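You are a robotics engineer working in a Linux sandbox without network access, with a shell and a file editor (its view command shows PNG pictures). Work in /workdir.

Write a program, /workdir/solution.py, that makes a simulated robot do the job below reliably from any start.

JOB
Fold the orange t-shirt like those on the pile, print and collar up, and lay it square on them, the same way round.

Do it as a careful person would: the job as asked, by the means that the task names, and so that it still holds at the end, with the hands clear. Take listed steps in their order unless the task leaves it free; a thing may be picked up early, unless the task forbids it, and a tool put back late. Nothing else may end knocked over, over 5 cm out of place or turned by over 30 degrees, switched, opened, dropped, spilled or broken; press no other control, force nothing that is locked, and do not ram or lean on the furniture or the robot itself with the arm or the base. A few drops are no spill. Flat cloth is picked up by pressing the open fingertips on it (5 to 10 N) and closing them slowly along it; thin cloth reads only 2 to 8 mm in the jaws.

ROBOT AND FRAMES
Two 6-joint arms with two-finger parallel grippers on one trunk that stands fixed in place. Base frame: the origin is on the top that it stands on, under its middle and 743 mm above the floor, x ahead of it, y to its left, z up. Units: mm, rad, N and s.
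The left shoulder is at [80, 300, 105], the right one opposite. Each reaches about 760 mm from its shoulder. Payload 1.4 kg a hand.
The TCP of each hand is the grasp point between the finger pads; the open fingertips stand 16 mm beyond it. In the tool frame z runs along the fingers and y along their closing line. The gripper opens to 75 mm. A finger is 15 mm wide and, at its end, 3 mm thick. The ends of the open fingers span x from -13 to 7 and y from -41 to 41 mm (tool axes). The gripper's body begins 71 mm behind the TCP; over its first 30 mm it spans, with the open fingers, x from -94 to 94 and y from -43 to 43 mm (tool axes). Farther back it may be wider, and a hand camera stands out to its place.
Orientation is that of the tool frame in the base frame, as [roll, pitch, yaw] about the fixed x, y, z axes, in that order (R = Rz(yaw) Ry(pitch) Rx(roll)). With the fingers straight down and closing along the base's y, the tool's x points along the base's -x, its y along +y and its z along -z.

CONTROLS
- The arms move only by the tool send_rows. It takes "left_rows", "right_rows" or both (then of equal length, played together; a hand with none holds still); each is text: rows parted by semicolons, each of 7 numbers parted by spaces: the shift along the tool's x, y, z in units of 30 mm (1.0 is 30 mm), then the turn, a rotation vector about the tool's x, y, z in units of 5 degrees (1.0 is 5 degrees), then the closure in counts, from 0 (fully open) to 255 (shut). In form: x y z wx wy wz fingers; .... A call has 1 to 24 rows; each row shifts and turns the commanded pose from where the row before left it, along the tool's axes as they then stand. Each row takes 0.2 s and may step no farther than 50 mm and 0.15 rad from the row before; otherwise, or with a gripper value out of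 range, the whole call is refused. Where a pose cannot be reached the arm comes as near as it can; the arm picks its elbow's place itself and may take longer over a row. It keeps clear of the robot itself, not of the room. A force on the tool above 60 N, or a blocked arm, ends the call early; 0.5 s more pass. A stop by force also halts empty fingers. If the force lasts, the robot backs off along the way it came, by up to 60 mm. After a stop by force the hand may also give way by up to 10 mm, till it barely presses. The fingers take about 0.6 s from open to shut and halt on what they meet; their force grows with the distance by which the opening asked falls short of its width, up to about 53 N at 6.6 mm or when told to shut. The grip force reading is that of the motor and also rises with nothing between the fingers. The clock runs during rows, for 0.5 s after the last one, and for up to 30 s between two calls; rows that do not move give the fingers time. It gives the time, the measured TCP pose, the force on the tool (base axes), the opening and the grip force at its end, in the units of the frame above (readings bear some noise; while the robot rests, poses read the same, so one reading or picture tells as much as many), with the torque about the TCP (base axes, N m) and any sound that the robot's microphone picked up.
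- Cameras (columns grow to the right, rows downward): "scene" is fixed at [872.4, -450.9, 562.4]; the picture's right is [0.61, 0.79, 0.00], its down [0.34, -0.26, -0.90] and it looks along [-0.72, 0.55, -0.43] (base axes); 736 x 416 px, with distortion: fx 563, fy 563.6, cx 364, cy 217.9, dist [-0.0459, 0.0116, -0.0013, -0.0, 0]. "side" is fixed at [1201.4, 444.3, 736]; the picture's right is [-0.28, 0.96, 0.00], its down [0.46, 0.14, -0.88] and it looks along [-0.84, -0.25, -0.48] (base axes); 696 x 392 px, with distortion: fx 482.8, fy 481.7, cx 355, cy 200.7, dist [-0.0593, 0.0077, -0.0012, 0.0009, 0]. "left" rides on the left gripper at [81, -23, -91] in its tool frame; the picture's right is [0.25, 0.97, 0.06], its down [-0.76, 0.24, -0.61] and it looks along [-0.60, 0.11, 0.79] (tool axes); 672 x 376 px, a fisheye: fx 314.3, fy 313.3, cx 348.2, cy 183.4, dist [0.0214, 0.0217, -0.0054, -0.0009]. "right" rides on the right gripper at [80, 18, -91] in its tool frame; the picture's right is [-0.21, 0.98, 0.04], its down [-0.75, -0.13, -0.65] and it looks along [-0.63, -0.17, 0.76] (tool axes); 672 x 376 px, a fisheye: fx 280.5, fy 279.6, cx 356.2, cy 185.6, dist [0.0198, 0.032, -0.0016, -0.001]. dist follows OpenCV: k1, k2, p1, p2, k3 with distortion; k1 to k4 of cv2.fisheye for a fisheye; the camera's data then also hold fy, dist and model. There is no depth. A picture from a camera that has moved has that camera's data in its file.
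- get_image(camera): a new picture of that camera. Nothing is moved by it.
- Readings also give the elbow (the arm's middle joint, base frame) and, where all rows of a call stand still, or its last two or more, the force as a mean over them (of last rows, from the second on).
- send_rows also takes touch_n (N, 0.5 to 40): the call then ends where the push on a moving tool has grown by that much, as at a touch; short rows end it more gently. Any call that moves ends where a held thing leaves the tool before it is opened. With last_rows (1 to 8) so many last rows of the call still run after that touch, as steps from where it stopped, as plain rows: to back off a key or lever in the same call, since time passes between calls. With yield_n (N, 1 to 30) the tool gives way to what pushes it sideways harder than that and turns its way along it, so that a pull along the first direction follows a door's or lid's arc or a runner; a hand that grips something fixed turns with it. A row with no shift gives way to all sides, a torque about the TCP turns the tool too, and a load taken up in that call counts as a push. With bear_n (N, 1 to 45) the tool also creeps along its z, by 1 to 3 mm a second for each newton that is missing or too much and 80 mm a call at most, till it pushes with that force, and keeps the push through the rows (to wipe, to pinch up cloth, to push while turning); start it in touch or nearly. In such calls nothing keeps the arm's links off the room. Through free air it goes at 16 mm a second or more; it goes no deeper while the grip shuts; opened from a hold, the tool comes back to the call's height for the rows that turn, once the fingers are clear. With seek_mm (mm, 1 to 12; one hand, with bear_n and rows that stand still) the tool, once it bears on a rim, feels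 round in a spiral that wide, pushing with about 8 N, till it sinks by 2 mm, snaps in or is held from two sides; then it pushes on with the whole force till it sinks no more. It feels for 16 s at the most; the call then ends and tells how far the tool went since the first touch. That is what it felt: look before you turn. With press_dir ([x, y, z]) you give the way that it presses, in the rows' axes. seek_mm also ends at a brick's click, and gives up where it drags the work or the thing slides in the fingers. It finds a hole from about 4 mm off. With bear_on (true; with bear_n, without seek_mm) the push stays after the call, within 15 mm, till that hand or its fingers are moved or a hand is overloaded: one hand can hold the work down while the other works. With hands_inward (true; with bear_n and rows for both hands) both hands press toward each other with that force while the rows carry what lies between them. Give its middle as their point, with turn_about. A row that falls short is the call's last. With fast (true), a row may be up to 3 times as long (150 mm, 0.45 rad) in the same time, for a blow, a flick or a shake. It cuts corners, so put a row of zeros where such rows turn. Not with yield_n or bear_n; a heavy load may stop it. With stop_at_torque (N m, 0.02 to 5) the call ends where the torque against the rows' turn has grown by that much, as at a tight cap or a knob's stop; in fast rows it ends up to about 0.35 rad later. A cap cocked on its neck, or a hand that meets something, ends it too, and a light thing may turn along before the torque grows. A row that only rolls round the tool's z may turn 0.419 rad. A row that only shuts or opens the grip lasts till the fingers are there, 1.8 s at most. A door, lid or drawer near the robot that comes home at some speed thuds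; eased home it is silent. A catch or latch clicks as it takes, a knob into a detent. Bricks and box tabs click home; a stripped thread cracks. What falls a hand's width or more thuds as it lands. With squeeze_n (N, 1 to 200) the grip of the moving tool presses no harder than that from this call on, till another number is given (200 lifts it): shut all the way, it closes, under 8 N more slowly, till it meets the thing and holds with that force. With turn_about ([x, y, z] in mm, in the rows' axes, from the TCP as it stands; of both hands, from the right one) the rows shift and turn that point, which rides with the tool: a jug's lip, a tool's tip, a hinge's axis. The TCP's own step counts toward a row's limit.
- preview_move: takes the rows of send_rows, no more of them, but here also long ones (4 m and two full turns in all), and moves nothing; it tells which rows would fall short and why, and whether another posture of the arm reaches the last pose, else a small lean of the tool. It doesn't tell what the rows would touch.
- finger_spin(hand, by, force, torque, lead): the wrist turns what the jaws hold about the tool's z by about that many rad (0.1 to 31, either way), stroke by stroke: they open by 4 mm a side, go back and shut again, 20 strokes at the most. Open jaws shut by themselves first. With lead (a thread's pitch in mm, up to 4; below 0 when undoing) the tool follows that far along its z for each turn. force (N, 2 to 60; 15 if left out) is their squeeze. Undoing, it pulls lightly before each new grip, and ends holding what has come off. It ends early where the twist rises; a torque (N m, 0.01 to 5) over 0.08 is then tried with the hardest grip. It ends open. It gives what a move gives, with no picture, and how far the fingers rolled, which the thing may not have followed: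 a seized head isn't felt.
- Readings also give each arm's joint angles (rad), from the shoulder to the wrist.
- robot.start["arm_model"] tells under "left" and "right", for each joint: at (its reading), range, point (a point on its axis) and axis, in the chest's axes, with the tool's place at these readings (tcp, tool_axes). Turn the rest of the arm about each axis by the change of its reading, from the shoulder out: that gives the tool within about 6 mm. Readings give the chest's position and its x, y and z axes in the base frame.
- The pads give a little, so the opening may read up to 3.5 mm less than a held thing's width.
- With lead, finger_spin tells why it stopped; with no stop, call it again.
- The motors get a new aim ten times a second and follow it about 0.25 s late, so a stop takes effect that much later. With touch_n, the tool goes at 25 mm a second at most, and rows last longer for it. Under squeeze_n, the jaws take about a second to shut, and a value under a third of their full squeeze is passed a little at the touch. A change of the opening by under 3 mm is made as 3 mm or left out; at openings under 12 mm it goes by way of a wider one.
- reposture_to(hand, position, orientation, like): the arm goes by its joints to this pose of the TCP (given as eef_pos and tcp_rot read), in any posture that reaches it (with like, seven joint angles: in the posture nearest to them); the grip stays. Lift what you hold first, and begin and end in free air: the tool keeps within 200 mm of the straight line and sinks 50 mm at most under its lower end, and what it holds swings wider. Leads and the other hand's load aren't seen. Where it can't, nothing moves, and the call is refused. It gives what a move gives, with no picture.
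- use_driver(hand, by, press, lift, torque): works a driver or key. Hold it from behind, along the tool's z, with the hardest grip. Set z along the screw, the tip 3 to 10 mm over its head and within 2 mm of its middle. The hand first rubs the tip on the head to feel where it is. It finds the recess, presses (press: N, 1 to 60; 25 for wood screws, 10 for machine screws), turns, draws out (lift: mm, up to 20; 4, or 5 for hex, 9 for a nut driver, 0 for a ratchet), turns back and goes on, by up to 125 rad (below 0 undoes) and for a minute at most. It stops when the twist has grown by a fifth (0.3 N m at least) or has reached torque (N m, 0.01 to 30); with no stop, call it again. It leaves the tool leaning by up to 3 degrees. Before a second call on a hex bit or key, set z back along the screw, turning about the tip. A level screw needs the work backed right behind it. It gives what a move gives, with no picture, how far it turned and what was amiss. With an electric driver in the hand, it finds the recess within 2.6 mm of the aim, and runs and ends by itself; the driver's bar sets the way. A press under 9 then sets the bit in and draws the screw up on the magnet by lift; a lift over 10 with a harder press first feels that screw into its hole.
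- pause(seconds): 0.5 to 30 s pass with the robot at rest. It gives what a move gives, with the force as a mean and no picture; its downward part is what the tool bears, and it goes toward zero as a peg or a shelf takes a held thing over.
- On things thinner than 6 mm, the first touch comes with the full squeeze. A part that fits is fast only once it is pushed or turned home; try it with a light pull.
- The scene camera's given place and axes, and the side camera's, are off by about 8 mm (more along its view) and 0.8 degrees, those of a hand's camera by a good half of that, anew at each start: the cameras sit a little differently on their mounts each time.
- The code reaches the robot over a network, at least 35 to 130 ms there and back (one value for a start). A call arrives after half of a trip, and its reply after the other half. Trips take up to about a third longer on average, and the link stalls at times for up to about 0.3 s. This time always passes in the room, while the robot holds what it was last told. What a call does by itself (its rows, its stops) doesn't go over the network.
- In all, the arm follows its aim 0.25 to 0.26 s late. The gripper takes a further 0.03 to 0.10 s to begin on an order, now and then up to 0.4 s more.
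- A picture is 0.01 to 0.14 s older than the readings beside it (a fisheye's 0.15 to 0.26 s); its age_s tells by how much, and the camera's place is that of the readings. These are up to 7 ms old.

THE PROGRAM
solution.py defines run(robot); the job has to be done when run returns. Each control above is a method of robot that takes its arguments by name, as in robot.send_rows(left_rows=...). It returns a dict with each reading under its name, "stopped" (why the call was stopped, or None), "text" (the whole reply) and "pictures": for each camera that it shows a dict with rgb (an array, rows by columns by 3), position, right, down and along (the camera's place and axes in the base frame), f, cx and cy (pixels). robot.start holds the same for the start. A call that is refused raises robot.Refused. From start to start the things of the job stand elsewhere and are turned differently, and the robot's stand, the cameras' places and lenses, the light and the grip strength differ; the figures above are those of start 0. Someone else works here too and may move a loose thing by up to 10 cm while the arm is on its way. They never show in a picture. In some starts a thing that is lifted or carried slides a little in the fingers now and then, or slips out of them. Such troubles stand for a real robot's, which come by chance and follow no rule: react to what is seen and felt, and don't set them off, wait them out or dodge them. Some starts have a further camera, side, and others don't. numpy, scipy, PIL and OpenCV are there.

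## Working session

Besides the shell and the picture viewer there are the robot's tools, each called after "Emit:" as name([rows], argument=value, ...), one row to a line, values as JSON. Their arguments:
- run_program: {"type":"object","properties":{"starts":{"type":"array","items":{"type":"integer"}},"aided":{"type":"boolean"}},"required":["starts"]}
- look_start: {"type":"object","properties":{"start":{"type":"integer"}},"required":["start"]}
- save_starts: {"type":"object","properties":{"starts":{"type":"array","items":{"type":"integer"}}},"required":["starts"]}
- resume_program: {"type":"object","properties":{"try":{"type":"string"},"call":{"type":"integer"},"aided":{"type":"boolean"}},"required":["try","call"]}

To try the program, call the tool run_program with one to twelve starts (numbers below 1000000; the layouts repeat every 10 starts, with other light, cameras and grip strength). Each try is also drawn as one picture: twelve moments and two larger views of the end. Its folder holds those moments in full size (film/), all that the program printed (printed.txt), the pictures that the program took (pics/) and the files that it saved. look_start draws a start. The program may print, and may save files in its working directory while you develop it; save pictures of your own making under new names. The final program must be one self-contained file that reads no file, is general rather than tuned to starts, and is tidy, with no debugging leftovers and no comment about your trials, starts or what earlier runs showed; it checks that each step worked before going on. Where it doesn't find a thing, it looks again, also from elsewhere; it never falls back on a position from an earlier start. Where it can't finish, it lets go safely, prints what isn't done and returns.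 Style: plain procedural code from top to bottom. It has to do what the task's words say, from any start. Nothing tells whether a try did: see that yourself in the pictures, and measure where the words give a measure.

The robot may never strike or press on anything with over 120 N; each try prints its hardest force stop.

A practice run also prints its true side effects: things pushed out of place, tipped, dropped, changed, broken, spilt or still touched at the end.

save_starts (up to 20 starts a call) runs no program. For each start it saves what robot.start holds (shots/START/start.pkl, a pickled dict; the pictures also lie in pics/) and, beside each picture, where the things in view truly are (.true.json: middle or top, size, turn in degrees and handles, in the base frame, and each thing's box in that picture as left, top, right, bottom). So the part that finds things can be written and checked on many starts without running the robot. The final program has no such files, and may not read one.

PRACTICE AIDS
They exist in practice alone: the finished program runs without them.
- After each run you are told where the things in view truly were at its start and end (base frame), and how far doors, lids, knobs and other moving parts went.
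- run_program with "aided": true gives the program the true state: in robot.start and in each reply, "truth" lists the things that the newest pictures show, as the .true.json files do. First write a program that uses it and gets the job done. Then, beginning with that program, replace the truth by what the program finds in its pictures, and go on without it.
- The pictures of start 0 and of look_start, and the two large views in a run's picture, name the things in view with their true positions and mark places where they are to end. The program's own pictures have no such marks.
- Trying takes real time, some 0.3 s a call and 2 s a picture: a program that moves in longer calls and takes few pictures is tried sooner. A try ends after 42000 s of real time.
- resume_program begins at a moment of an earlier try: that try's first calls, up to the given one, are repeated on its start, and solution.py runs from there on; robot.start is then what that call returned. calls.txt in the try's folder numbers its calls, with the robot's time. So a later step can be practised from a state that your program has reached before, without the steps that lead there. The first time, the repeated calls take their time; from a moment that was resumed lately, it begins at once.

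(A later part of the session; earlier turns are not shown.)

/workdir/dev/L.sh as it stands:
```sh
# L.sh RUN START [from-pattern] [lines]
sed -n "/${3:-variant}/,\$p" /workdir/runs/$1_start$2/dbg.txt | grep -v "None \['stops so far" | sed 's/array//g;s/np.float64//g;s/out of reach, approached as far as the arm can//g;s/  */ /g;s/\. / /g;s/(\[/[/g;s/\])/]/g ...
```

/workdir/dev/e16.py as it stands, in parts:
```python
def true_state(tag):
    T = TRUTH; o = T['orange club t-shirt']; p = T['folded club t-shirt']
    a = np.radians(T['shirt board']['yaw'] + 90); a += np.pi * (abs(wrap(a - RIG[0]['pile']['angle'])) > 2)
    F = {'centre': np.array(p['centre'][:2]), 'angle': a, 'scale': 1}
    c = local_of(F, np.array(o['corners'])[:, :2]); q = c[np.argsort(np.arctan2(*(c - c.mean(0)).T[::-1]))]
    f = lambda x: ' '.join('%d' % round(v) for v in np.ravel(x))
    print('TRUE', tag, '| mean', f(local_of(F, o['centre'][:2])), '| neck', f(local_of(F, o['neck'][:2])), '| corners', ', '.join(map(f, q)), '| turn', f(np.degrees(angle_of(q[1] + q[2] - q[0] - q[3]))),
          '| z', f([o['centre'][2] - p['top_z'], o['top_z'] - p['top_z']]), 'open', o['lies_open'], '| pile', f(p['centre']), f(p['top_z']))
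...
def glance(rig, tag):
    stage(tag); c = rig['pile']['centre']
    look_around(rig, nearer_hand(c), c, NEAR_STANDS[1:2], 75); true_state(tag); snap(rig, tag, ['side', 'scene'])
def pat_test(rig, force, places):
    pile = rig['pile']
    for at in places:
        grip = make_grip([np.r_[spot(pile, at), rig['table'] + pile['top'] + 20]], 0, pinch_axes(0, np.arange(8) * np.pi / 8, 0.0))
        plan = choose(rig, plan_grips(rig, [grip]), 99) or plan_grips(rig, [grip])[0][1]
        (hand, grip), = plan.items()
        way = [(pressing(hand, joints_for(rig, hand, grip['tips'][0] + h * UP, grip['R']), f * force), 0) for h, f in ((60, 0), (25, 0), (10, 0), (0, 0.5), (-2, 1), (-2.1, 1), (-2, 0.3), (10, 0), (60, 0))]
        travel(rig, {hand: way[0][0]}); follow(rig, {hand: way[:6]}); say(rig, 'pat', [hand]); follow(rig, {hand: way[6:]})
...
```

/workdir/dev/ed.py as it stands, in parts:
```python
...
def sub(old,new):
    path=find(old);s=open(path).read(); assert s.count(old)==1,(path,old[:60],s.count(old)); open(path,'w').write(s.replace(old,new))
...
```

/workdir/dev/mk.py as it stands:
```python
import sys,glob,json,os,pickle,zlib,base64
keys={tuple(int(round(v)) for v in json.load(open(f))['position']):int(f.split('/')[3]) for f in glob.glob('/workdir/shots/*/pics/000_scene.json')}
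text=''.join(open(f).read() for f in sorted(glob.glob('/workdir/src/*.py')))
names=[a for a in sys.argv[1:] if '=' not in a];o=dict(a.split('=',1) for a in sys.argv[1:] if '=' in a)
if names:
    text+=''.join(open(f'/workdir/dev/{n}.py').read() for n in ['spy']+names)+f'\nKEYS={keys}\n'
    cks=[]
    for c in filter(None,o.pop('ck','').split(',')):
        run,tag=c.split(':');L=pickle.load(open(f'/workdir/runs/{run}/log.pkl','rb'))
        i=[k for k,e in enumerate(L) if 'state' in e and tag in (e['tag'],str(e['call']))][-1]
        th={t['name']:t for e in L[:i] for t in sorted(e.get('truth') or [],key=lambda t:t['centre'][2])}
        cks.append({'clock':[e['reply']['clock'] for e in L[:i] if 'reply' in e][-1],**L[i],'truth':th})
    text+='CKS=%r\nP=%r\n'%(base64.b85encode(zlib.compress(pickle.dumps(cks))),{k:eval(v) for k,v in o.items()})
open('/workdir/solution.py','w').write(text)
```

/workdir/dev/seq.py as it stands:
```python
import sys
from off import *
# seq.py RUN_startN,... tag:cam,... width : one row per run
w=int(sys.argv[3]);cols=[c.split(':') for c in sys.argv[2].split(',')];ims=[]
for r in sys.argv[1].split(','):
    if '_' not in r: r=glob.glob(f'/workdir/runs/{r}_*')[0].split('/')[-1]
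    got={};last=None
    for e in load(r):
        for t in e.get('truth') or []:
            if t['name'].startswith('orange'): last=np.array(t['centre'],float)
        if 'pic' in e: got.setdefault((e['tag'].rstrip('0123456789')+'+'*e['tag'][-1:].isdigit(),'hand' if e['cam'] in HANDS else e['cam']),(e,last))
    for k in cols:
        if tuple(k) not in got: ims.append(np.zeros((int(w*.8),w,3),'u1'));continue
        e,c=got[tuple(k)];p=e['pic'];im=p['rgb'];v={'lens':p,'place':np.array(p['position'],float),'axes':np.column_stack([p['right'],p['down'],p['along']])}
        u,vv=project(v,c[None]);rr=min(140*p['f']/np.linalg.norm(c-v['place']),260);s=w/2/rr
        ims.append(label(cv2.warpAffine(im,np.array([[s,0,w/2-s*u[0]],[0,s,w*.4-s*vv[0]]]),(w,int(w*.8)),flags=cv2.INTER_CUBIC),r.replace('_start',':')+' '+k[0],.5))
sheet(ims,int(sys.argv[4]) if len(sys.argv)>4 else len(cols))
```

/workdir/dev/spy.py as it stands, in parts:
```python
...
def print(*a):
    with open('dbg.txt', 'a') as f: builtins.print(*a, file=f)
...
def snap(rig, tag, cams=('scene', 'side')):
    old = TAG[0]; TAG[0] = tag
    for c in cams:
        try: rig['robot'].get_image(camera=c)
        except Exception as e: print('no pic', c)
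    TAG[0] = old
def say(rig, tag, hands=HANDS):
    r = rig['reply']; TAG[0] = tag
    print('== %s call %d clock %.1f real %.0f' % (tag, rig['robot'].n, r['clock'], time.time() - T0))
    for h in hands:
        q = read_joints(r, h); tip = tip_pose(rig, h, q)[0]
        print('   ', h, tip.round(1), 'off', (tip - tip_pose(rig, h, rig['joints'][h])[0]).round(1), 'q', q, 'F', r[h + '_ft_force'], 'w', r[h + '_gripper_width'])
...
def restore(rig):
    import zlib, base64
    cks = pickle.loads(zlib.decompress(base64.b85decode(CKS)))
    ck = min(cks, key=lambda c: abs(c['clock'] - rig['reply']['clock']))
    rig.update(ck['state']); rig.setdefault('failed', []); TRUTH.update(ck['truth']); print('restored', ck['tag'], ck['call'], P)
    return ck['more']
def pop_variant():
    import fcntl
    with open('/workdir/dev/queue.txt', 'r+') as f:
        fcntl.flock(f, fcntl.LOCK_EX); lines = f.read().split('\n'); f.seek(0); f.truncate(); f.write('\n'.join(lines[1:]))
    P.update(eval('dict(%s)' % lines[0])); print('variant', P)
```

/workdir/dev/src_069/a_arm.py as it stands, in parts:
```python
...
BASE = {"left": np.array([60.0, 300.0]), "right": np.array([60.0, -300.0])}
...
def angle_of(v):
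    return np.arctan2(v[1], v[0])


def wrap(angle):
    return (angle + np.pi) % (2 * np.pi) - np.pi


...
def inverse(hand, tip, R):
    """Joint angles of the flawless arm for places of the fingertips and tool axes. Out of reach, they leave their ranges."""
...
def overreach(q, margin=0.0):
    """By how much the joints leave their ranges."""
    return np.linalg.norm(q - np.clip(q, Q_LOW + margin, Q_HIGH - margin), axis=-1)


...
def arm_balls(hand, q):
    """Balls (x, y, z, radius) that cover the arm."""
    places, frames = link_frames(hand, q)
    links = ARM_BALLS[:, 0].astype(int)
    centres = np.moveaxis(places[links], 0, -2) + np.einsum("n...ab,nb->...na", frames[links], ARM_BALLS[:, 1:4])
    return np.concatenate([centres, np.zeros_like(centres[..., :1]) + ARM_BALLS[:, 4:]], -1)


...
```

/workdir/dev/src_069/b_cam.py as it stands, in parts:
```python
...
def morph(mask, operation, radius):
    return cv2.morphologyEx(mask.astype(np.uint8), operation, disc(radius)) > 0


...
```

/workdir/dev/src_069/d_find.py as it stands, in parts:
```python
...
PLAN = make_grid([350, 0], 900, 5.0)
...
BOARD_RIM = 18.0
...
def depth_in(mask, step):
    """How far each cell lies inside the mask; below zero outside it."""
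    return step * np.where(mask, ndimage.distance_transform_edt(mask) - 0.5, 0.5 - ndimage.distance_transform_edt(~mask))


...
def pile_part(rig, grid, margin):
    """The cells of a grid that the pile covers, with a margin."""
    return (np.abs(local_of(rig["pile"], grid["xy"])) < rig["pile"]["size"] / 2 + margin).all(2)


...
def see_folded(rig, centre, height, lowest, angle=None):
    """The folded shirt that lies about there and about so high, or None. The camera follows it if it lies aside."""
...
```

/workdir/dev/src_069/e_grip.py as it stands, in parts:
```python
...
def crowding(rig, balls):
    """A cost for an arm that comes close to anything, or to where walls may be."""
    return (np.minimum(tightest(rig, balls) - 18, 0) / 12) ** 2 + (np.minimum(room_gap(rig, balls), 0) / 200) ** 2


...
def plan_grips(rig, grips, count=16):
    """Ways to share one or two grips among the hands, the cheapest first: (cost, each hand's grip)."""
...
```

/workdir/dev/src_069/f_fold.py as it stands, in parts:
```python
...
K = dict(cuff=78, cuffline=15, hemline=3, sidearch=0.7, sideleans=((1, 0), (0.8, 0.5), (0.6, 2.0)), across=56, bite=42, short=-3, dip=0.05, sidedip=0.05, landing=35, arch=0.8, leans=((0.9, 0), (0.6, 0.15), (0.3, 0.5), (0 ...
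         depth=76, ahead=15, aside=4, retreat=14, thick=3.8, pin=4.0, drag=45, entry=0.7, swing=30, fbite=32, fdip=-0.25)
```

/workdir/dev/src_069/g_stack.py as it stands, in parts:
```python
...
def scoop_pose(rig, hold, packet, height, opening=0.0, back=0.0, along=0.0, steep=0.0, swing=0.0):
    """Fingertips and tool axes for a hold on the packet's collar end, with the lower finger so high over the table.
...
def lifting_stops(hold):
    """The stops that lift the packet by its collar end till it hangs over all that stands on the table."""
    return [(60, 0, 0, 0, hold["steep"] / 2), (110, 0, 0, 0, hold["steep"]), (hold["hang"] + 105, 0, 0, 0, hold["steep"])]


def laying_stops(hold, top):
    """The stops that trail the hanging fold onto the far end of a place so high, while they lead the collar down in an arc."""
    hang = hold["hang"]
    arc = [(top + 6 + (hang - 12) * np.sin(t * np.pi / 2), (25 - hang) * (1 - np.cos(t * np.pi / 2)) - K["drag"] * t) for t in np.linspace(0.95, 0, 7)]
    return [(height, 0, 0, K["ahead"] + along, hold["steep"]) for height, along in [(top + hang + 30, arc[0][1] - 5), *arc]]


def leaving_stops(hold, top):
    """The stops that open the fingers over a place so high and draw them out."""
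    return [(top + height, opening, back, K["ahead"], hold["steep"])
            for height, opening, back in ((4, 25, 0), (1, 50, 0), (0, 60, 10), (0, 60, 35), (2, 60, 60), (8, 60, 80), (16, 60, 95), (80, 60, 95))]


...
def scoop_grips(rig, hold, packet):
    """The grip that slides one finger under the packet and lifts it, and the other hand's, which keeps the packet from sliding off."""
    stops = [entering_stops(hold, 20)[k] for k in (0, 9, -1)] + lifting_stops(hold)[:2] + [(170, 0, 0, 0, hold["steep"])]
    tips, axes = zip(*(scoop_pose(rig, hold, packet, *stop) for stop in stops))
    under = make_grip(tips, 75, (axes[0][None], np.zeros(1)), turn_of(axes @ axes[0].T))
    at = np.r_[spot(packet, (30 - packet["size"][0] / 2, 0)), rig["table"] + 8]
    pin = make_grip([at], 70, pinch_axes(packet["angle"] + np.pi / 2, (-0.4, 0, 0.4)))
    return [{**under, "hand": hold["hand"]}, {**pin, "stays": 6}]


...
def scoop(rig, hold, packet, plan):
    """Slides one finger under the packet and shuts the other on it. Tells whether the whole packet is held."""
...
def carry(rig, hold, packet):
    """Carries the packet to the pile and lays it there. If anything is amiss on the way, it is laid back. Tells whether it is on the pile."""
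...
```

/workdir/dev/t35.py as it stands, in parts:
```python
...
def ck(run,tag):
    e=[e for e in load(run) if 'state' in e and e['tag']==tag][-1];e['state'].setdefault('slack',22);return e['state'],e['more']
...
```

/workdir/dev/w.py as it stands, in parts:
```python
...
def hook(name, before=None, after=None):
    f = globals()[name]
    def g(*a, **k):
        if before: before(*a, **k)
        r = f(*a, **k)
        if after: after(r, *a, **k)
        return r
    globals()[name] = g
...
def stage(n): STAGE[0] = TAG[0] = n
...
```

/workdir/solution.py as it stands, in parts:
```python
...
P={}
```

```bash
cd /workdir/dev && cp src_060/g_stack.py ../src/g_stack.py && python - <<'E'
from ed import *
sub('''    return [(60, 0, 0, 0, hold["steep"] / 2), (110, 0, 0, 0, hold["steep"]), (hold["hang"] + 105, 0, 0, 0, hold["steep"])]''',
'''    return [(60, 0, 0, 0, K["tip"] / 2), (120, 0, 0, 0, K["tip"]), (hold["hang"] + 105, 0, 0, 0, K["tip"])]''')
sub('''+ lifting_stops(hold)[:2] + [(170, 0, 0, 0, hold["steep"])]''','''+ [(height, 0, 0, 0, min(height / 400, 0.3)) for height in (60, 110, 170)]''')
sub('entry=0.7, swing=30, ','tip=1.0, ')
E
cat > e20.py <<'E'
def main(rig):
    pop_variant(); K.update(P); RIG.append(rig); P['steps'] = 1
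    packet = restore(rig)['packet']
    hand, flip, skew, steep = P['hold']; length = packet['size'][0]
    hold = {"hand": hand, "flip": flip, "skew": skew, "steep": steep, "hang": length - K["depth"] * np.cos(skew),
            "at": np.array([length / 2 - K["depth"] * np.cos(skew), -K['aside'] * np.sin(skew)]), }
    plan = plan_grips(rig, scoop_grips(rig, hold, packet))[0][1]
    if scoop(rig, hold, packet, plan):
        n = [0]
        def seen(r, *a, **k):
            n[0] += 1
            if n[0] == 2: say(rig, 'lifted', [hand]); snap(rig, 'lifted', [hand, 'scene', 'side'])
        hook('follow', after=seen)
        if carry(rig, hold, packet):
            stage('laid'); see_folded(rig, rig['pile']['centre'], rig['pile']['top'] + 28, 28, rig['pile']['angle']); true_state('laid'); snap(rig, 'laid', ['side', 'scene'])
            for force in P.get('pat', []):
                pat_test(rig, force, [(-65, 0), (-15, 0), (35, 0)]); glance(rig, 'laid%d' % force)
E
printf "hold=('right',0,0.7,0.15)\nhold=('left',0,0.6,0.3)\n" > queue.txt
python mk.py w e9 e16 e20 ck=069_start54:scoop,069_start60:scoop && cd .. && python -c "import solution"
```

```text
(no output)
```

Emit:
resume_program(try="069_start54", call=320, aided=true)

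```text
start 54: the program ran to its end; ended at 461 s after 40 calls; force stops 0; side effects: none; picture: runs/070_start54/film.png
truly, at the start (base frame, mm): orange club t-shirt middle [327.0, -59.0, -1.0], its own corners (two of the hem, then the upper outer ends) [[504.0, -242.0, -1.0], [205.0, -282.0, -1.0], [86.0, 11.0, 0.0], [542.0, 72.0, 0.0]], the middle of its top edge [304.0, 120.0, -1.0], 100% lying open; shirt basket middle [671.0, 164.0, 30.0], turned 9.0 degrees; folded club t-shirt middle [671.0, -139.0, 38.0]; folded club t-shirt middle [666.0, -138.0, 19.0]; shirt board middle [667.0, -137.0, 3.0], turned 31.0 degrees
truly, at the end (base frame, mm): orange club t-shirt middle [686.0, -151.0, 68.0], its own corners (two of the hem, then the upper outer ends) [[588.0, -141.0, 50.0], [683.0, -64.0, 64.0], [635.0, -137.0, 67.0], [704.0, -105.0, 77.0]], the middle of its top edge [633.0, -67.0, 50.0], 25% lying open; folded club t-shirt middle [670.0, -139.0, 37.0]; folded club t-shirt middle [666.0, -138.0, 18.0]; shirt board middle [667.0, -137.0, 3.0], turned 31.0 degrees; shirt basket middle [671.0, 164.0, 30.0], turned 9.0 degrees
```

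```bash
cd /workdir/dev; W=200 bash L.sh 070 54; python seq.py 070 scooped:side,lifted:side,lifted:scene,above:side,above:scene,laid:side,laid:scene,above:hand 400 4
```

```text
variant {'hold': ('right', 0, 0.7, 0.15)}
restored scoop 320 {'hold': ('right', 0, 0.7, 0.15), 'steps': 1}
CHECKPOINT scoop 1
== scooped call 10 clock 432.1 real 855
 right [287.8 75.4 23.1] off [-0.4 0.3 3.1] q [ 1.29 0.43 2.58 -1.1 0.46 -1.46] F [-0.1, -0.2, -0.5] w 6.7
 scooped [[345.0, 76.0, 11.0], 46.0), [666.0, -138.0, 19.0], 28.0), [671.0, -139.0, 38.0], 48.0)]
== lifted call 15 clock 436.8 real 901
 right [287.3 73.5 243.4] off [-0.9 -1.6 -0.2] q [ 0.97 0.25 1.12 1.15 -0.3 -0.99] F [-1.6, -1.8, -2.8] w 6.7
== above call 24 clock 441.7 real 955
 right [ 730.1 -215 234.8] off [-0.5 4.2 -5.8] q [ 0.3 1.02 0.39 0.6 0.45 -1.31] F [-1.7, -1.2, -1.5] w 6.7
== laid call 26 clock 448.2 real 1006
 right [566.6 -70.3 156.1] off [ 0.3 1.7 -3 ] q [ 0.71 0.6 1.37 0.27 0.82 -0.99] F [0.5, 1.2, -0.6] w 60.2
== laid seen call 38 clock 459.6 real 1018
 (670,-139) 125 scale 1.0 size [204.37 185.77] top 83.84 peak 104.87 beyond 14.16 print 5222.25
TRUE laid | mean -19 -8 | neck 81 -5 | corners -102 -73, 77 -78, 72 79, -104 41 | turn 5 | z 20 62 open 0.25 | pile 670 -139 37 48
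```

View /workdir/v/a.jpg

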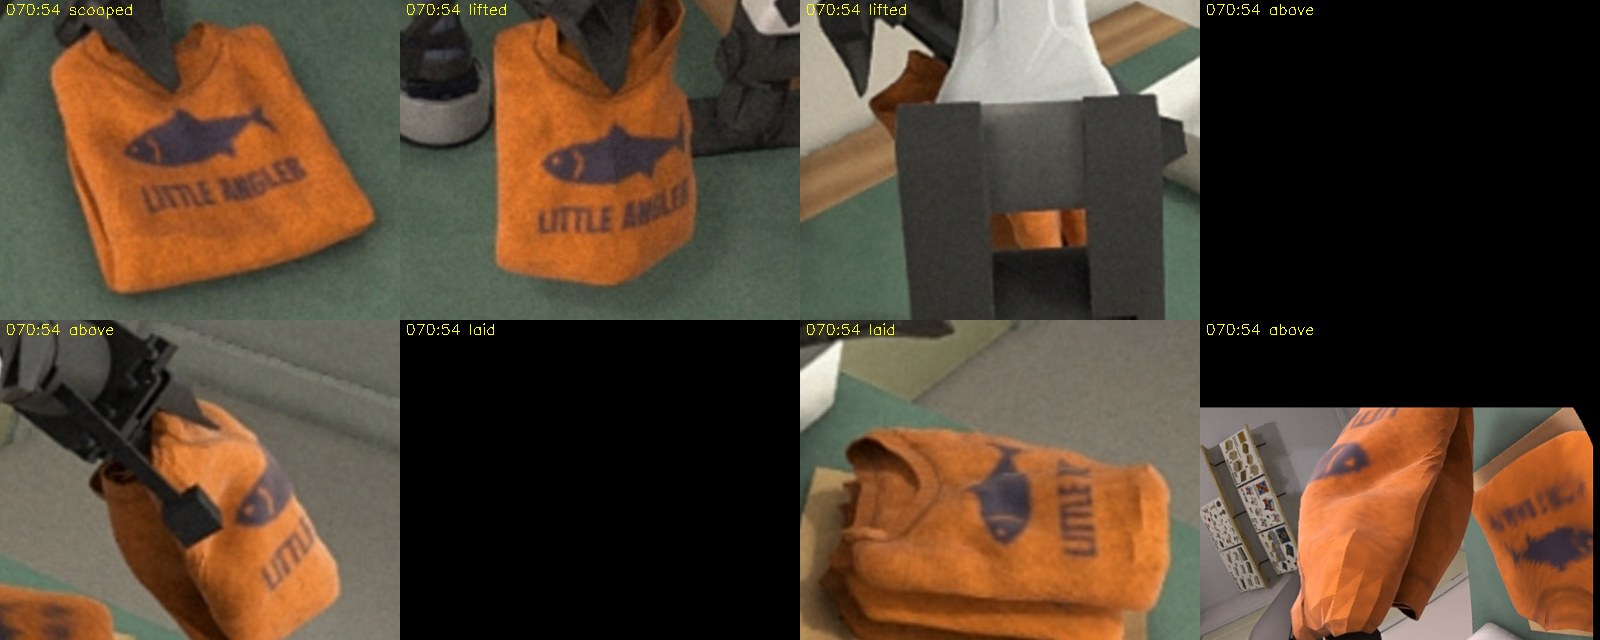

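```bash
cd /workdir/dev && sed -i "s/\[(-65, 0), (-15, 0), (35, 0)\]/[(-75, -3)]/" e20.py && printf "hold=('right',0,0.7,0.15),tip=0.3,pat=[1,4]\n" > queue.txt
python mk.py w e9 e16 e20 ck=069_start54:scoop,069_start60:scoop && cd .. && python -c "import solution"
```

```text
(no output)
```

Emit:
resume_program(try="069_start54", call=320, aided=true)

```text
start 54: the program ran to its end; ended at 479 s after 56 calls; force stops 0; side effects: none; picture: runs/071_start54/film.png
truly, at the start (base frame, mm): orange club t-shirt middle [327.0, -59.0, -1.0], its own corners (two of the hem, then the upper outer ends) [[504.0, -242.0, -1.0], [205.0, -282.0, -1.0], [86.0, 11.0, 0.0], [542.0, 72.0, 0.0]], the middle of its top edge [304.0, 120.0, -1.0], 100% lying open; shirt basket middle [671.0, 164.0, 30.0], turned 9.0 degrees; folded club t-shirt middle [671.0, -139.0, 38.0]; folded club t-shirt middle [666.0, -138.0, 19.0]; shirt board middle [667.0, -137.0, 3.0], turned 31.0 degrees
truly, at the end (base frame, mm): orange club t-shirt middle [688.0, -152.0, 60.0], its own corners (two of the hem, then the upper outer ends) [[586.0, -142.0, 49.0], [679.0, -66.0, 62.0], [636.0, -138.0, 65.0], [703.0, -108.0, 76.0]], the middle of its top edge [632.0, -71.0, 51.0], 26% lying open; folded club t-shirt middle [670.0, -139.0, 36.0]; folded club t-shirt middle [666.0, -139.0, 18.0]; shirt board middle [667.0, -137.0, 3.0], turned 31.0 degrees; shirt basket middle [671.0, 164.0, 30.0], turned 9.0 degrees
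```

```bash
cd /workdir/dev; W=200 bash L.sh 071 54 "laid seen"; sed -i "s/got.setdefault((e\['tag'\].rstrip('0123456789')+'+'\*e\['tag'\]\[-1:\].isdigit(),/got.setdefault((e['tag'],/" seq.py; python seq.py 071 above:scene,laid:scene,laid1:scene,laid4:scene,laid1:hand,laid4:hand 450 3
```

```text
== laid seen call 38 clock 458.4 real 273
 (671,-139) 127 scale 1.0 size [202.8 189.2] top 80.74 peak 98.56 beyond 28.43 print 3849.75
TRUE laid | mean -17 -11 | neck 81 -5 | corners -98 -84, 79 -82, 72 79, -105 41 | turn 6 | z 17 54 open 0.26 | pile 670 -139 37 48
choose 36.9 limit 99.0 None
== pat call 42 clock 464.0 real 289
 right [ 717.3 -198.2 69.4] off [ 3.2 2.8 12.3] q [0.18 1.16 0.41 0.72 0.12 0.06] F [1.9, 0.9, 0.9] w 0.0
TRUE laid1 | mean -18 -10 | neck 80 -3 | corners -98 -86, 79 -82, 70 81, -107 43 | turn 7 | z 14 35 open 0.26 | pile 670 -139 37 48
choose 36.9 limit 99.0 None
== pat call 50 clock 473.7 real 326
 right [ 709.4 -198.3 53 ] off [ 9.7 4.6 24.7] q [0.18 1.16 0.46 0.72 0.12 0.06] F [-1.1, 0.4, 1.8] w 0.0
TRUE laid4 | mean -20 -9 | neck 78 -2 | corners -101 -81, 75 -85, 67 81, -109 46 | turn 5 | z 11 34 open 0.26 | pile 670 -139 36 49
```

View /workdir/v/a.jpg

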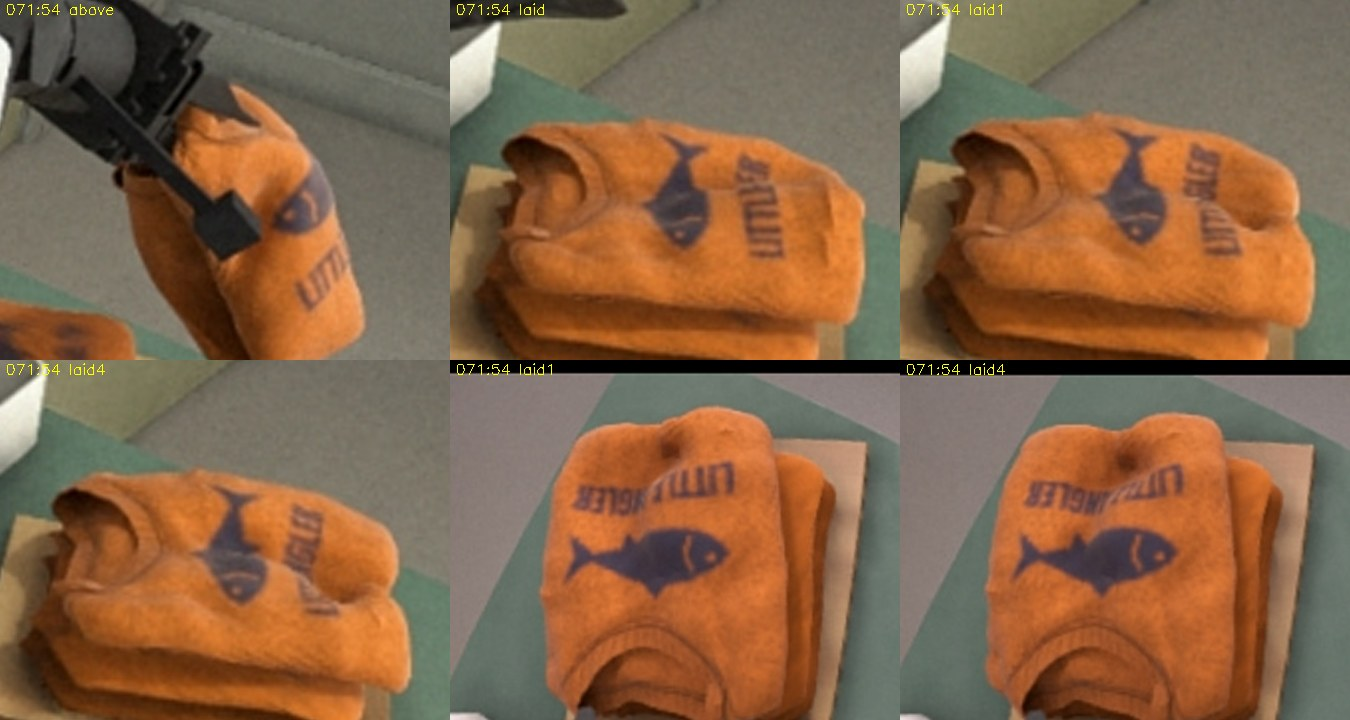

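```bash
cd /workdir/dev && cat t35.py | head -20; cat > t50.py <<'E'
from t35 import *
for s,hand,flip in ((54,'right',0),(60,'left',0),(66,'right',0),(57,'right',0),(51,'left',0),(52,'left',np.pi),(53,'left',0),(65,'left',0),(58,'left',0),(59,'left',0)):
    rig,more=ck('069_start%d'%s,'scoop')[:2];packet=more['packet'] if 'packet' in more else more
    cleared = {**rig, "free": depth_in(morph((rig["free"] > 0) | pile_part(rig, PLAN, BOARD_RIM + 15), cv2.MORPH_CLOSE, 4), PLAN["step"])}
    pile, length = rig["pile"], packet["size"][0]
    print(s,'natural skew %.2f dist %d'%(wrap(angle_of(BASE[hand]-pile['centre'])-pile['angle']),np.linalg.norm(BASE[hand]-pile['centre'])))
    for steep in (0.15,0.3,0.5,0.7):
        row=[]
        for skew in np.arange(-0.9,1.5,0.2):
            hold={"hand": hand, "flip": flip, "skew": skew, "steep": steep, "hang": length - K["depth"] * np.cos(skew),"at": np.array([length / 2 - K["depth"] * np.cos(skew), -K["aside"] * np.sin(skew)])}
            stops = laying_stops(hold, pile["top"])[::7] + leaving_stops(hold, pile["top"])[-2:-1]
            q = inverse(hold["hand"], *map(np.array, zip(*(scoop_pose(rig, hold, pile, *stop) for stop in stops))))
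            row.append('%3d/%-3d'%tuple(np.minimum([((overreach(q, 0.03) / [0.15, 0.05, 0.2]) ** 2).sum(), crowding(cleared, arm_balls(hold["hand"], q)).sum()],99)))
        print('  %.2f'%steep,*row)
print('      ',*['%4.1f   '%v for v in np.arange(-0.9,1.5,0.2)])
E
python t50.py
```

```text
from off import *
def ck(run,tag):
    e=[e for e in load(run) if 'state' in e and e['tag']==tag][-1];e['state'].setdefault('slack',22);return e['state'],e['more']
if __name__=='__main__':
  for s in (20,31,22,23,34,25,26,37,38,29):
    rig,m=ck(f'048_start{s}','strip');sh=m['shirt'];out=[s]
    for K['dip'],b in ((0.15,36),(0.05,42),(0,42),(-0.08,42)):
        t=time.time();c,g=best_place(rig,sh,lambda p:half_grips(rig,p,b,2));out+=['| %.1f'%c,pose_of(g).round(1),'%.0fs'%(time.time()-t)]
    print(*out)
54 natural skew 1.24 dist 635
  0.15  99/0    99/0    99/0    99/0    99/0    99/0    46/0     4/0     0/0     0/0     0/0     0/0  
  0.30  99/0    99/0    99/0    99/0    99/0    99/0    79/0    10/0     2/0     0/0     0/0     0/0  
  0.50  99/0    99/0    99/0    99/0    99/0    99/0    99/0    23/0     8/0     2/0     0/0     0/0  
  0.70  99/0    99/0    99/0    99/0    99/0    99/0    99/0    48/0    19/0     8/0     3/0     0/0  
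60 natural skew 1.18 dist 610
  0.15  99/0    99/0    99/0    99/0    99/0    99/0     6/2     0/2     0/5     0/12    0/14    0/13 
  0.30  99/0    99/0    99/0    99/0    99/0    99/0    14/0     2/0     0/2     0/4     0/5     0/7  
  0.50  99/0    99/0    99/0    99/0    99/0    99/0    39/0    11/0     2/0     0/0     0/1     0/3  
  0.70  99/0    99/0    99/0    99/0    99/0    99/0    80/0    24/0    10/0     3/0     0/0     0/0  
66 natural skew 1.67 dist 564
  0.15  99/0    99/0    99/0    99/0    99/0    99/0    99/0    75/0     0/9     0/9     0/10    0/10 
  0.30  99/0    99/0    99/0    99/0    99/0    99/0    99/0    59/0     0/2     0/2     0/3     0/4  
  0.50  99/0    99/0    99/0    99/0    99/0    99/0    99/0    41/0     0/0     0/0     0/0     0/0  
  0.70  99/0    99/0    99/0    99/0    99/0    99/0    99/0    28/0     0/0     0/0     0/0     0/0  
57 natural skew 1.83 dist 525
  0.15  99/0    99/0    99/0    99/0    99/0    99/0    99/0    99/0    12/0     0/10    0/8     0/3  
  0.30  99/0    99/0    99/0    99/0    99/0    99/0    99/0    99/0     2/1     0/3     0/3     0/2  
  0.50  99/0    99/0    99/0    99/0    99/0    99/0    99/0    54/0     0/0     0/0     0/0     0/0  
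  0.70  99/0    99/0    99/0    99/0    99/0    99/0    99/0    20/0     0/0     0/0     0/0     0/0  
51 natural skew 0.76 dist 462
  0.15  99/0    99/1    16/2     0/2     0/2     0/1     0/1     0/1     0/1     1/7     3/6     1/7  
  0.30  99/0    99/0    23/0     1/0     0/0     0/0     0/0     0/0     0/0     1/1     2/3     1/4  
  0.50  99/0    99/0    44/0     9/0     0/0     0/0     0/0     0/0     0/0     1/0     1/0     0/0  
  0.70  99/0    99/0    99/0    25/0     8/0     1/0     0/0     0/0     0/0     0/0     0/0     0/0  
52 natural skew 0.43 dist 557
  0.15  99/5    99/4    99/3    17/2     0/1     0/0     0/0     0/0     0/0     0/0     6/0    27/0  
  0.30  99/0    99/1    99/0    29/0     0/0     0/0     0/0     0/0     0/0     3/0    14/0    38/0  
  0.50  99/0    99/0    99/0    48/0     6/0     1/0     1/0     2/0     5/0    12/0    27/0    55/0  
  0.70  99/0    99/0    99/0    72/0    26/0    14/0    12/0    14/0    19/0    28/0    45/0    74/2  
53 natural skew 0.44 dist 559
  0.15  99/0    57/0    18/0     3/0     0/0     0/0     0/1     0/2     0/4     0/5     0/1    10/0  
  0.30  99/0    87/0    35/0    12/0     2/0     0/0     0/0     0/0     0/0     0/1     0/0    14/0  
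  0.50  99/0    99/0    65/0    35/0    17/0     7/0     3/0     1/0     2/0     3/0     9/0    28/0  
  0.70  99/0    99/0    99/0    68/0    44/0    29/0    20/0    16/0    15/0    18/0    26/0    49/0  
65 natural skew 0.46 dist 469
  0.15  89/9    11/3     0/3     0/2     0/2     0/3     0/7     1/11    2/10    1/10    0/8    19/1  
  0.30  99/5    22/2     2/2     0/1     0/1     0/2     0/4     0/3     1/4     0/5     0/4    16/1  
  0.50  99/2    43/2    14/1     2/0     0/0     0/0     0/0     0/0     0/0     0/1     0/1    15/0  
  0.70  99/0    77/0    34/1    15/0     5/0     1/0     0/0     0/0     0/0     0/0     1/0    21/0  
58 natural skew 0.38 dist 537
  0.15  99/0    25/3     4/2     0/2     0/1     0/0     0/0     0/0     0/0     0/0     1/0    33/0  
  0.30  99/0    43/0    14/0     2/0     0/0     0/0     0/0     0/0     0/0     0/0     1/0    33/0  
  0.50  99/0    75/0    35/0    14/0     4/0     0/0     0/0     0/0     0/0     0/0     4/0    41/0  
  0.70  99/0    99/0    64/0    38/0    22/0    12/0     7/0     5/0     6/0     9/0    17/0    60/0  
59 natural skew 0.69 dist 559
  0.15  99/0    99/0    71/0    13/2     1/2     0/1     0/1     0/1     0/1     0/2     0/4     0/6  
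  0.30  99/0    99/0    99/0    27/0     8/0     0/0     0/0     0/0     0/0     0/1     0/2     0/4  
  0.50  99/0    99/0    99/0    56/0    25/0    10/0     3/0     0/0     0/0     0/0     0/0     1/0  
  0.70  99/0    99/0    99/0    99/0    53/0    30/0    17/0     9/0     5/0     4/0     5/0     7/0  
       -0.9    -0.7    -0.5    -0.3    -0.1     0.1     0.3     0.5     0.7     0.9     1.1     1.3   
```

```bash
cd /workdir/dev && printf "hold=('right',0,0.9,0.5),tip=0.5\nhold=('right',0,0.9,0.2),tip=0.0\nhold=('right',0,0.7,0.3),tip=0.0,depth=62\n" > queue.txt; cat R.sh
```

```text
for r in "$@"; do for d in /workdir/runs/${r}_*; do echo "$(basename $d) $(grep -m1 ^variant $d/dbg.txt | sed "s/'//g;s/variant//;s/steps: 1, //;s/thick: 2, //")  w $(grep -A1 -E '== (scooped|above)' $d/dbg.txt | grep -o ' w .*' | tr -d '\nw') top $(grep -m1 '^ *scooped' $d/dbg.txt | sed 's/.*scooped \[(\[[^]]*\], //;s/).*//')"; grep -E 'TRUE|NOTE|Error|Not done' $d/dbg.txt | cut -c6-170; done; done
```

Emit:
resume_program(try="069_start54", call=320, aided=true)

```text
start 54: the program ran to its end; ended at 460 s after 40 calls; force stops 0; side effects: none; picture: runs/072_start54/film.png
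truly, at the start (base frame, mm): orange club t-shirt middle [327.0, -59.0, -1.0], its own corners (two of the hem, then the upper outer ends) [[504.0, -242.0, -1.0], [205.0, -282.0, -1.0], [86.0, 11.0, 0.0], [542.0, 72.0, 0.0]], the middle of its top edge [304.0, 120.0, -1.0], 100% lying open; shirt basket middle [671.0, 164.0, 30.0], turned 9.0 degrees; folded club t-shirt middle [671.0, -139.0, 38.0]; folded club t-shirt middle [666.0, -138.0, 19.0]; shirt board middle [667.0, -137.0, 3.0], turned 31.0 degrees
truly, at the end (base frame, mm): orange club t-shirt middle [681.0, -146.0, 65.0], its own corners (two of the hem, then the upper outer ends) [[594.0, -113.0, 53.0], [663.0, -64.0, 66.0], [629.0, -136.0, 69.0], [696.0, -101.0, 80.0]], the middle of its top edge [614.0, -68.0, 66.0], 26% lying open; folded club t-shirt middle [662.0, -138.0, 37.0]; folded club t-shirt middle [659.0, -137.0, 18.0]; shirt board middle [667.0, -137.0, 3.0], turned 31.0 degrees; shirt basket middle [671.0, 164.0, 30.0], turned 9.0 degrees
```

Emit:
resume_program(try="069_start54", call=320, aided=true)

```text
start 54: the program ran to its end; ended at 437 s after 16 calls; force stops 0; side effects: none; picture: runs/073_start54/film.png
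truly, at the start (base frame, mm): orange club t-shirt middle [327.0, -59.0, -1.0], its own corners (two of the hem, then the upper outer ends) [[504.0, -242.0, -1.0], [205.0, -282.0, -1.0], [86.0, 11.0, 0.0], [542.0, 72.0, 0.0]], the middle of its top edge [304.0, 120.0, -1.0], 100% lying open; shirt basket middle [671.0, 164.0, 30.0], turned 9.0 degrees; folded club t-shirt middle [671.0, -139.0, 38.0]; folded club t-shirt middle [666.0, -138.0, 19.0]; shirt board middle [667.0, -137.0, 3.0], turned 31.0 degrees
truly, at the end (base frame, mm): orange club t-shirt middle [343.0, 76.0, 9.0], its own corners (two of the hem, then the upper outer ends) [[266.0, 26.0, 15.0], [262.0, 102.0, 8.0], [311.0, 38.0, 11.0], [317.0, 113.0, 17.0]], the middle of its top edge [244.0, 61.0, 4.0], 28% lying open; shirt basket middle [671.0, 164.0, 30.0], turned 9.0 degrees
```

Emit:
resume_program(try="069_start54", call=320, aided=true)

```text
start 54: the program ran to its end; ended at 436 s after 16 calls; force stops 0; side effects: none; picture: runs/074_start54/film.png
truly, at the start (base frame, mm): orange club t-shirt middle [327.0, -59.0, -1.0], its own corners (two of the hem, then the upper outer ends) [[504.0, -242.0, -1.0], [205.0, -282.0, -1.0], [86.0, 11.0, 0.0], [542.0, 72.0, 0.0]], the middle of its top edge [304.0, 120.0, -1.0], 100% lying open; shirt basket middle [671.0, 164.0, 30.0], turned 9.0 degrees; folded club t-shirt middle [671.0, -139.0, 38.0]; folded club t-shirt middle [666.0, -138.0, 19.0]; shirt board middle [667.0, -137.0, 3.0], turned 31.0 degrees
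truly, at the end (base frame, mm): orange club t-shirt middle [343.0, 76.0, 9.0], its own corners (two of the hem, then the upper outer ends) [[265.0, 22.0, 9.0], [261.0, 101.0, 8.0], [312.0, 37.0, 8.0], [316.0, 112.0, 17.0]], the middle of its top edge [248.0, 65.0, 3.0], 28% lying open; shirt basket middle [671.0, 164.0, 30.0], turned 9.0 degrees
```

```bash
cd /workdir/dev; grep -h "variant\|TRUE\|NOTE" ../runs/07[234]_*/dbg.txt | cut -c1-200; python seq.py 072,073,074 scooped:side,lifted:side,above:scene,laid:scene,laid:hand 360
```

```text
variant {'hold': ('right', 0, 0.9, 0.5), 'tip': 0.5}
TRUE laid | mean -17 -12 | neck 85 5 | corners -90 -99, 104 -35, 62 82, -114 38 | turn 16 | z 17 49 open 0.26 | pile 662 -138 37 48
variant {'hold': ('right', 0, 0.9, 0.2), 'tip': 0.0}
variant {'hold': ('right', 0, 0.7, 0.3), 'tip': 0.0, 'depth': 62}
```

View /workdir/v/a.jpg

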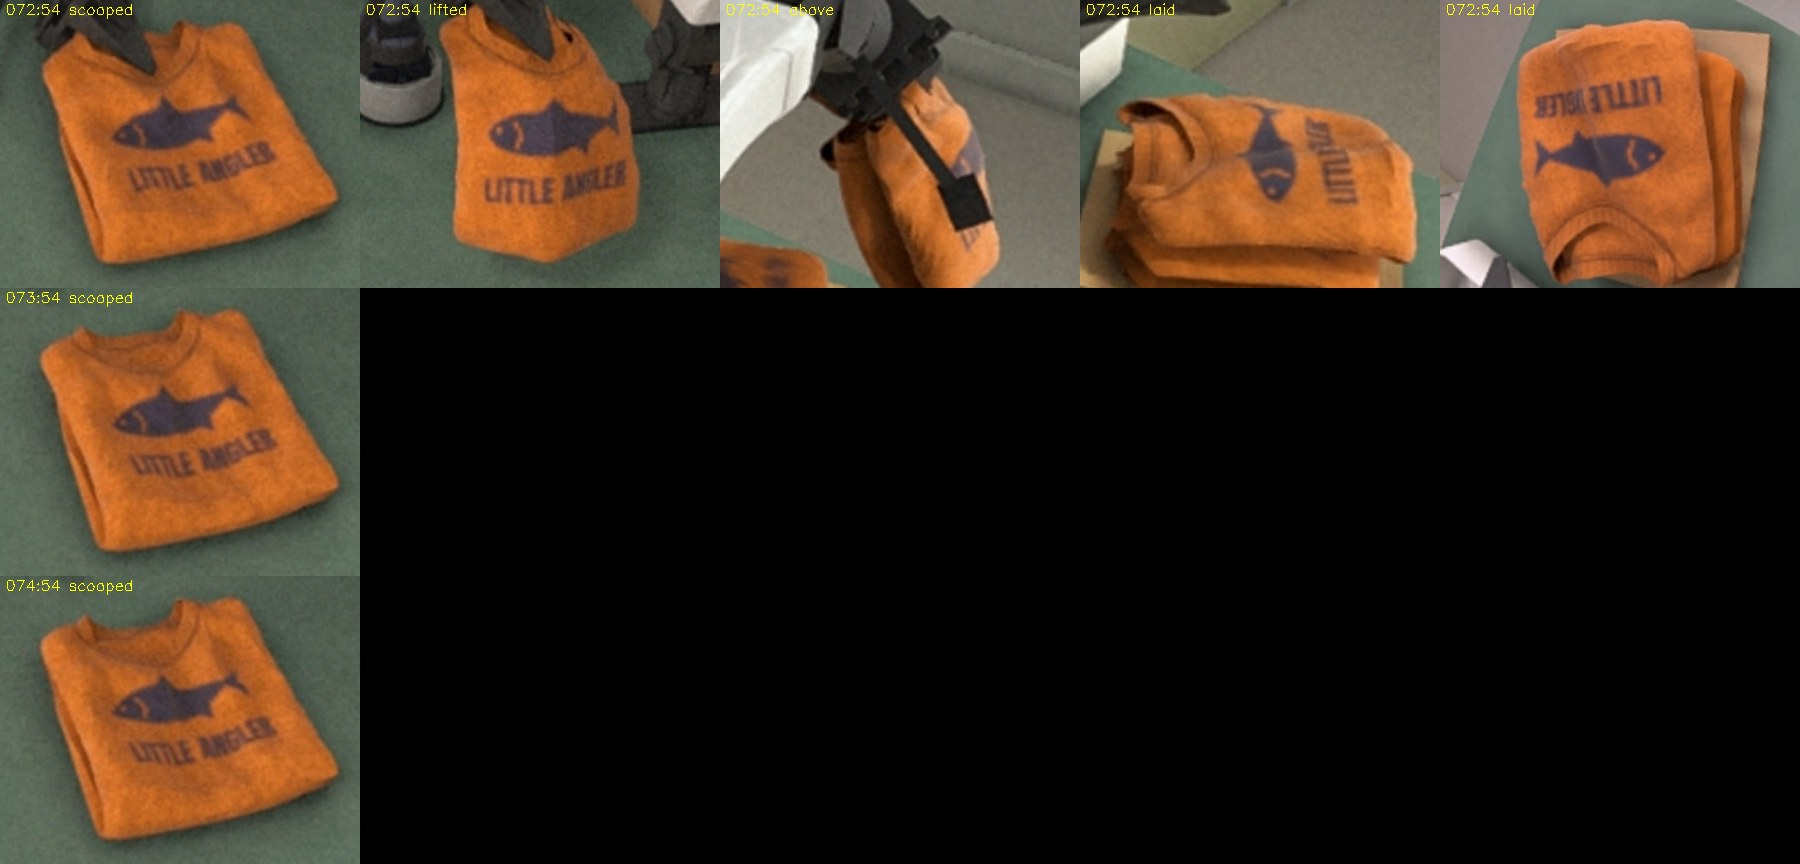

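```bash
cd /workdir/dev && bash R.sh 072 073 074; ls ../runs/073_start54; tail -12 ../runs/073_start54/calls.txt | cut -c1-200
```

```text
072_start54  {hold: (right, 0, 0.9, 0.5), tip: 0.5}  w   5.8  5.4 top 46.0
laid | mean -17 -12 | neck 85 5 | corners -90 -99, 104 -35, 62 82, -114 38 | turn 16 | z 17 49 open 0.26 | pile 662 -138 37 48
073_start54  {hold: (right, 0, 0.9, 0.2), tip: 0.0}  w   74.6 top 28.0
074_start54  {hold: (right, 0, 0.7, 0.3), tip: 0.0, depth: 62}  w   74.9 top 28.0
calls.txt
dbg.txt
film
film.png
log.pkl
pics
printed.txt
solution.py
325 420.3 s get_image
326 420.4 s get_image
327 422.2 s send_rows
328 427.0 s send_rows
329 430.2 s send_rows
330 432.2 s send_rows
331 434.2 s send_rows
332 435.8 s send_rows
333 436.6 s send_rows
334 436.6 s get_image
335 436.7 s get_image
336 436.8 s get_image
```

```bash
cd /workdir/dev && printf "hold=('right',0,0.7,0.15),tip=-0.35,thick=2\nhold=('right',0,0.7,0.3),tip=0.0,depth=60,thick=2\nhold=('right',0,1.1,0.2),tip=0.0,depth=84,retreat=6,thick=2\n" > queue.txt
```

```text
(no output)
```

Emit:
resume_program(try="069_start54", call=320, aided=true)

```text
start 54: the program ran to its end; ended at 460 s after 40 calls; force stops 0; side effects: none; picture: runs/075_start54/film.png
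truly, at the start (base frame, mm): orange club t-shirt middle [327.0, -59.0, -1.0], its own corners (two of the hem, then the upper outer ends) [[504.0, -242.0, -1.0], [205.0, -282.0, -1.0], [86.0, 11.0, 0.0], [542.0, 72.0, 0.0]], the middle of its top edge [304.0, 120.0, -1.0], 100% lying open; shirt basket middle [671.0, 164.0, 30.0], turned 9.0 degrees; folded club t-shirt middle [671.0, -139.0, 38.0]; folded club t-shirt middle [666.0, -138.0, 19.0]; shirt board middle [667.0, -137.0, 3.0], turned 31.0 degrees
truly, at the end (base frame, mm): orange club t-shirt middle [687.0, -147.0, 63.0], its own corners (two of the hem, then the upper outer ends) [[583.0, -141.0, 50.0], [678.0, -59.0, 68.0], [635.0, -133.0, 65.0], [703.0, -104.0, 77.0]], the middle of its top edge [636.0, -65.0, 51.0], 26% lying open; folded club t-shirt middle [670.0, -139.0, 37.0]; folded club t-shirt middle [666.0, -138.0, 18.0]; shirt board middle [667.0, -137.0, 3.0], turned 31.0 degrees; shirt basket middle [671.0, 164.0, 30.0], turned 9.0 degrees
```

Emit:
resume_program(try="069_start54", call=320, aided=true)

```text
start 54: the program ran to its end; ended at 460 s after 40 calls; force stops 0; side effects: none; picture: runs/076_start54/film.png
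truly, at the start (base frame, mm): orange club t-shirt middle [327.0, -59.0, -1.0], its own corners (two of the hem, then the upper outer ends) [[504.0, -242.0, -1.0], [205.0, -282.0, -1.0], [86.0, 11.0, 0.0], [542.0, 72.0, 0.0]], the middle of its top edge [304.0, 120.0, -1.0], 100% lying open; shirt basket middle [671.0, 164.0, 30.0], turned 9.0 degrees; folded club t-shirt middle [671.0, -139.0, 38.0]; folded club t-shirt middle [666.0, -138.0, 19.0]; shirt board middle [667.0, -137.0, 3.0], turned 31.0 degrees
truly, at the end (base frame, mm): orange club t-shirt middle [689.0, -152.0, 62.0], its own corners (two of the hem, then the upper outer ends) [[575.0, -186.0, 25.0], [701.0, -134.0, 53.0], [633.0, -133.0, 52.0], [697.0, -98.0, 79.0]], the middle of its top edge [621.0, -64.0, 64.0], 31% lying open; folded club t-shirt middle [665.0, -137.0, 37.0]; folded club t-shirt middle [662.0, -137.0, 18.0]; shirt board middle [667.0, -137.0, 3.0], turned 31.0 degrees; shirt basket middle [671.0, 164.0, 30.0], turned 9.0 degrees
```

```bash
cd /workdir/dev; bash R.sh 075 076; python seq.py 075,076 scooped:side,lifted:side,above:scene,laid:scene,laid:hand 360
```

```text
075_start54  {hold: (right, 0, 0.7, 0.15), tip: -0.35, thick: 2}  w   7.0  6.7 top 46.0
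laid | mean -16 -10 | neck 81 -9 | corners -99 -87, 81 -83, 74 75, -101 51 | turn 4 | z 15 45 open 0.26 | pile 670 -139 37 48
076_start54  {hold: (right, 0, 0.7, 0.3), tip: 0.0, depth: 60, thick: 2}  w   3.5  3.2 top 43.0
laid | mean -25 -13 | neck 85 0 | corners -89 -110, 99 -37, 65 79, -123 52 | turn 15 | z 14 41 open 0.31 | pile 665 -137 37 48
```

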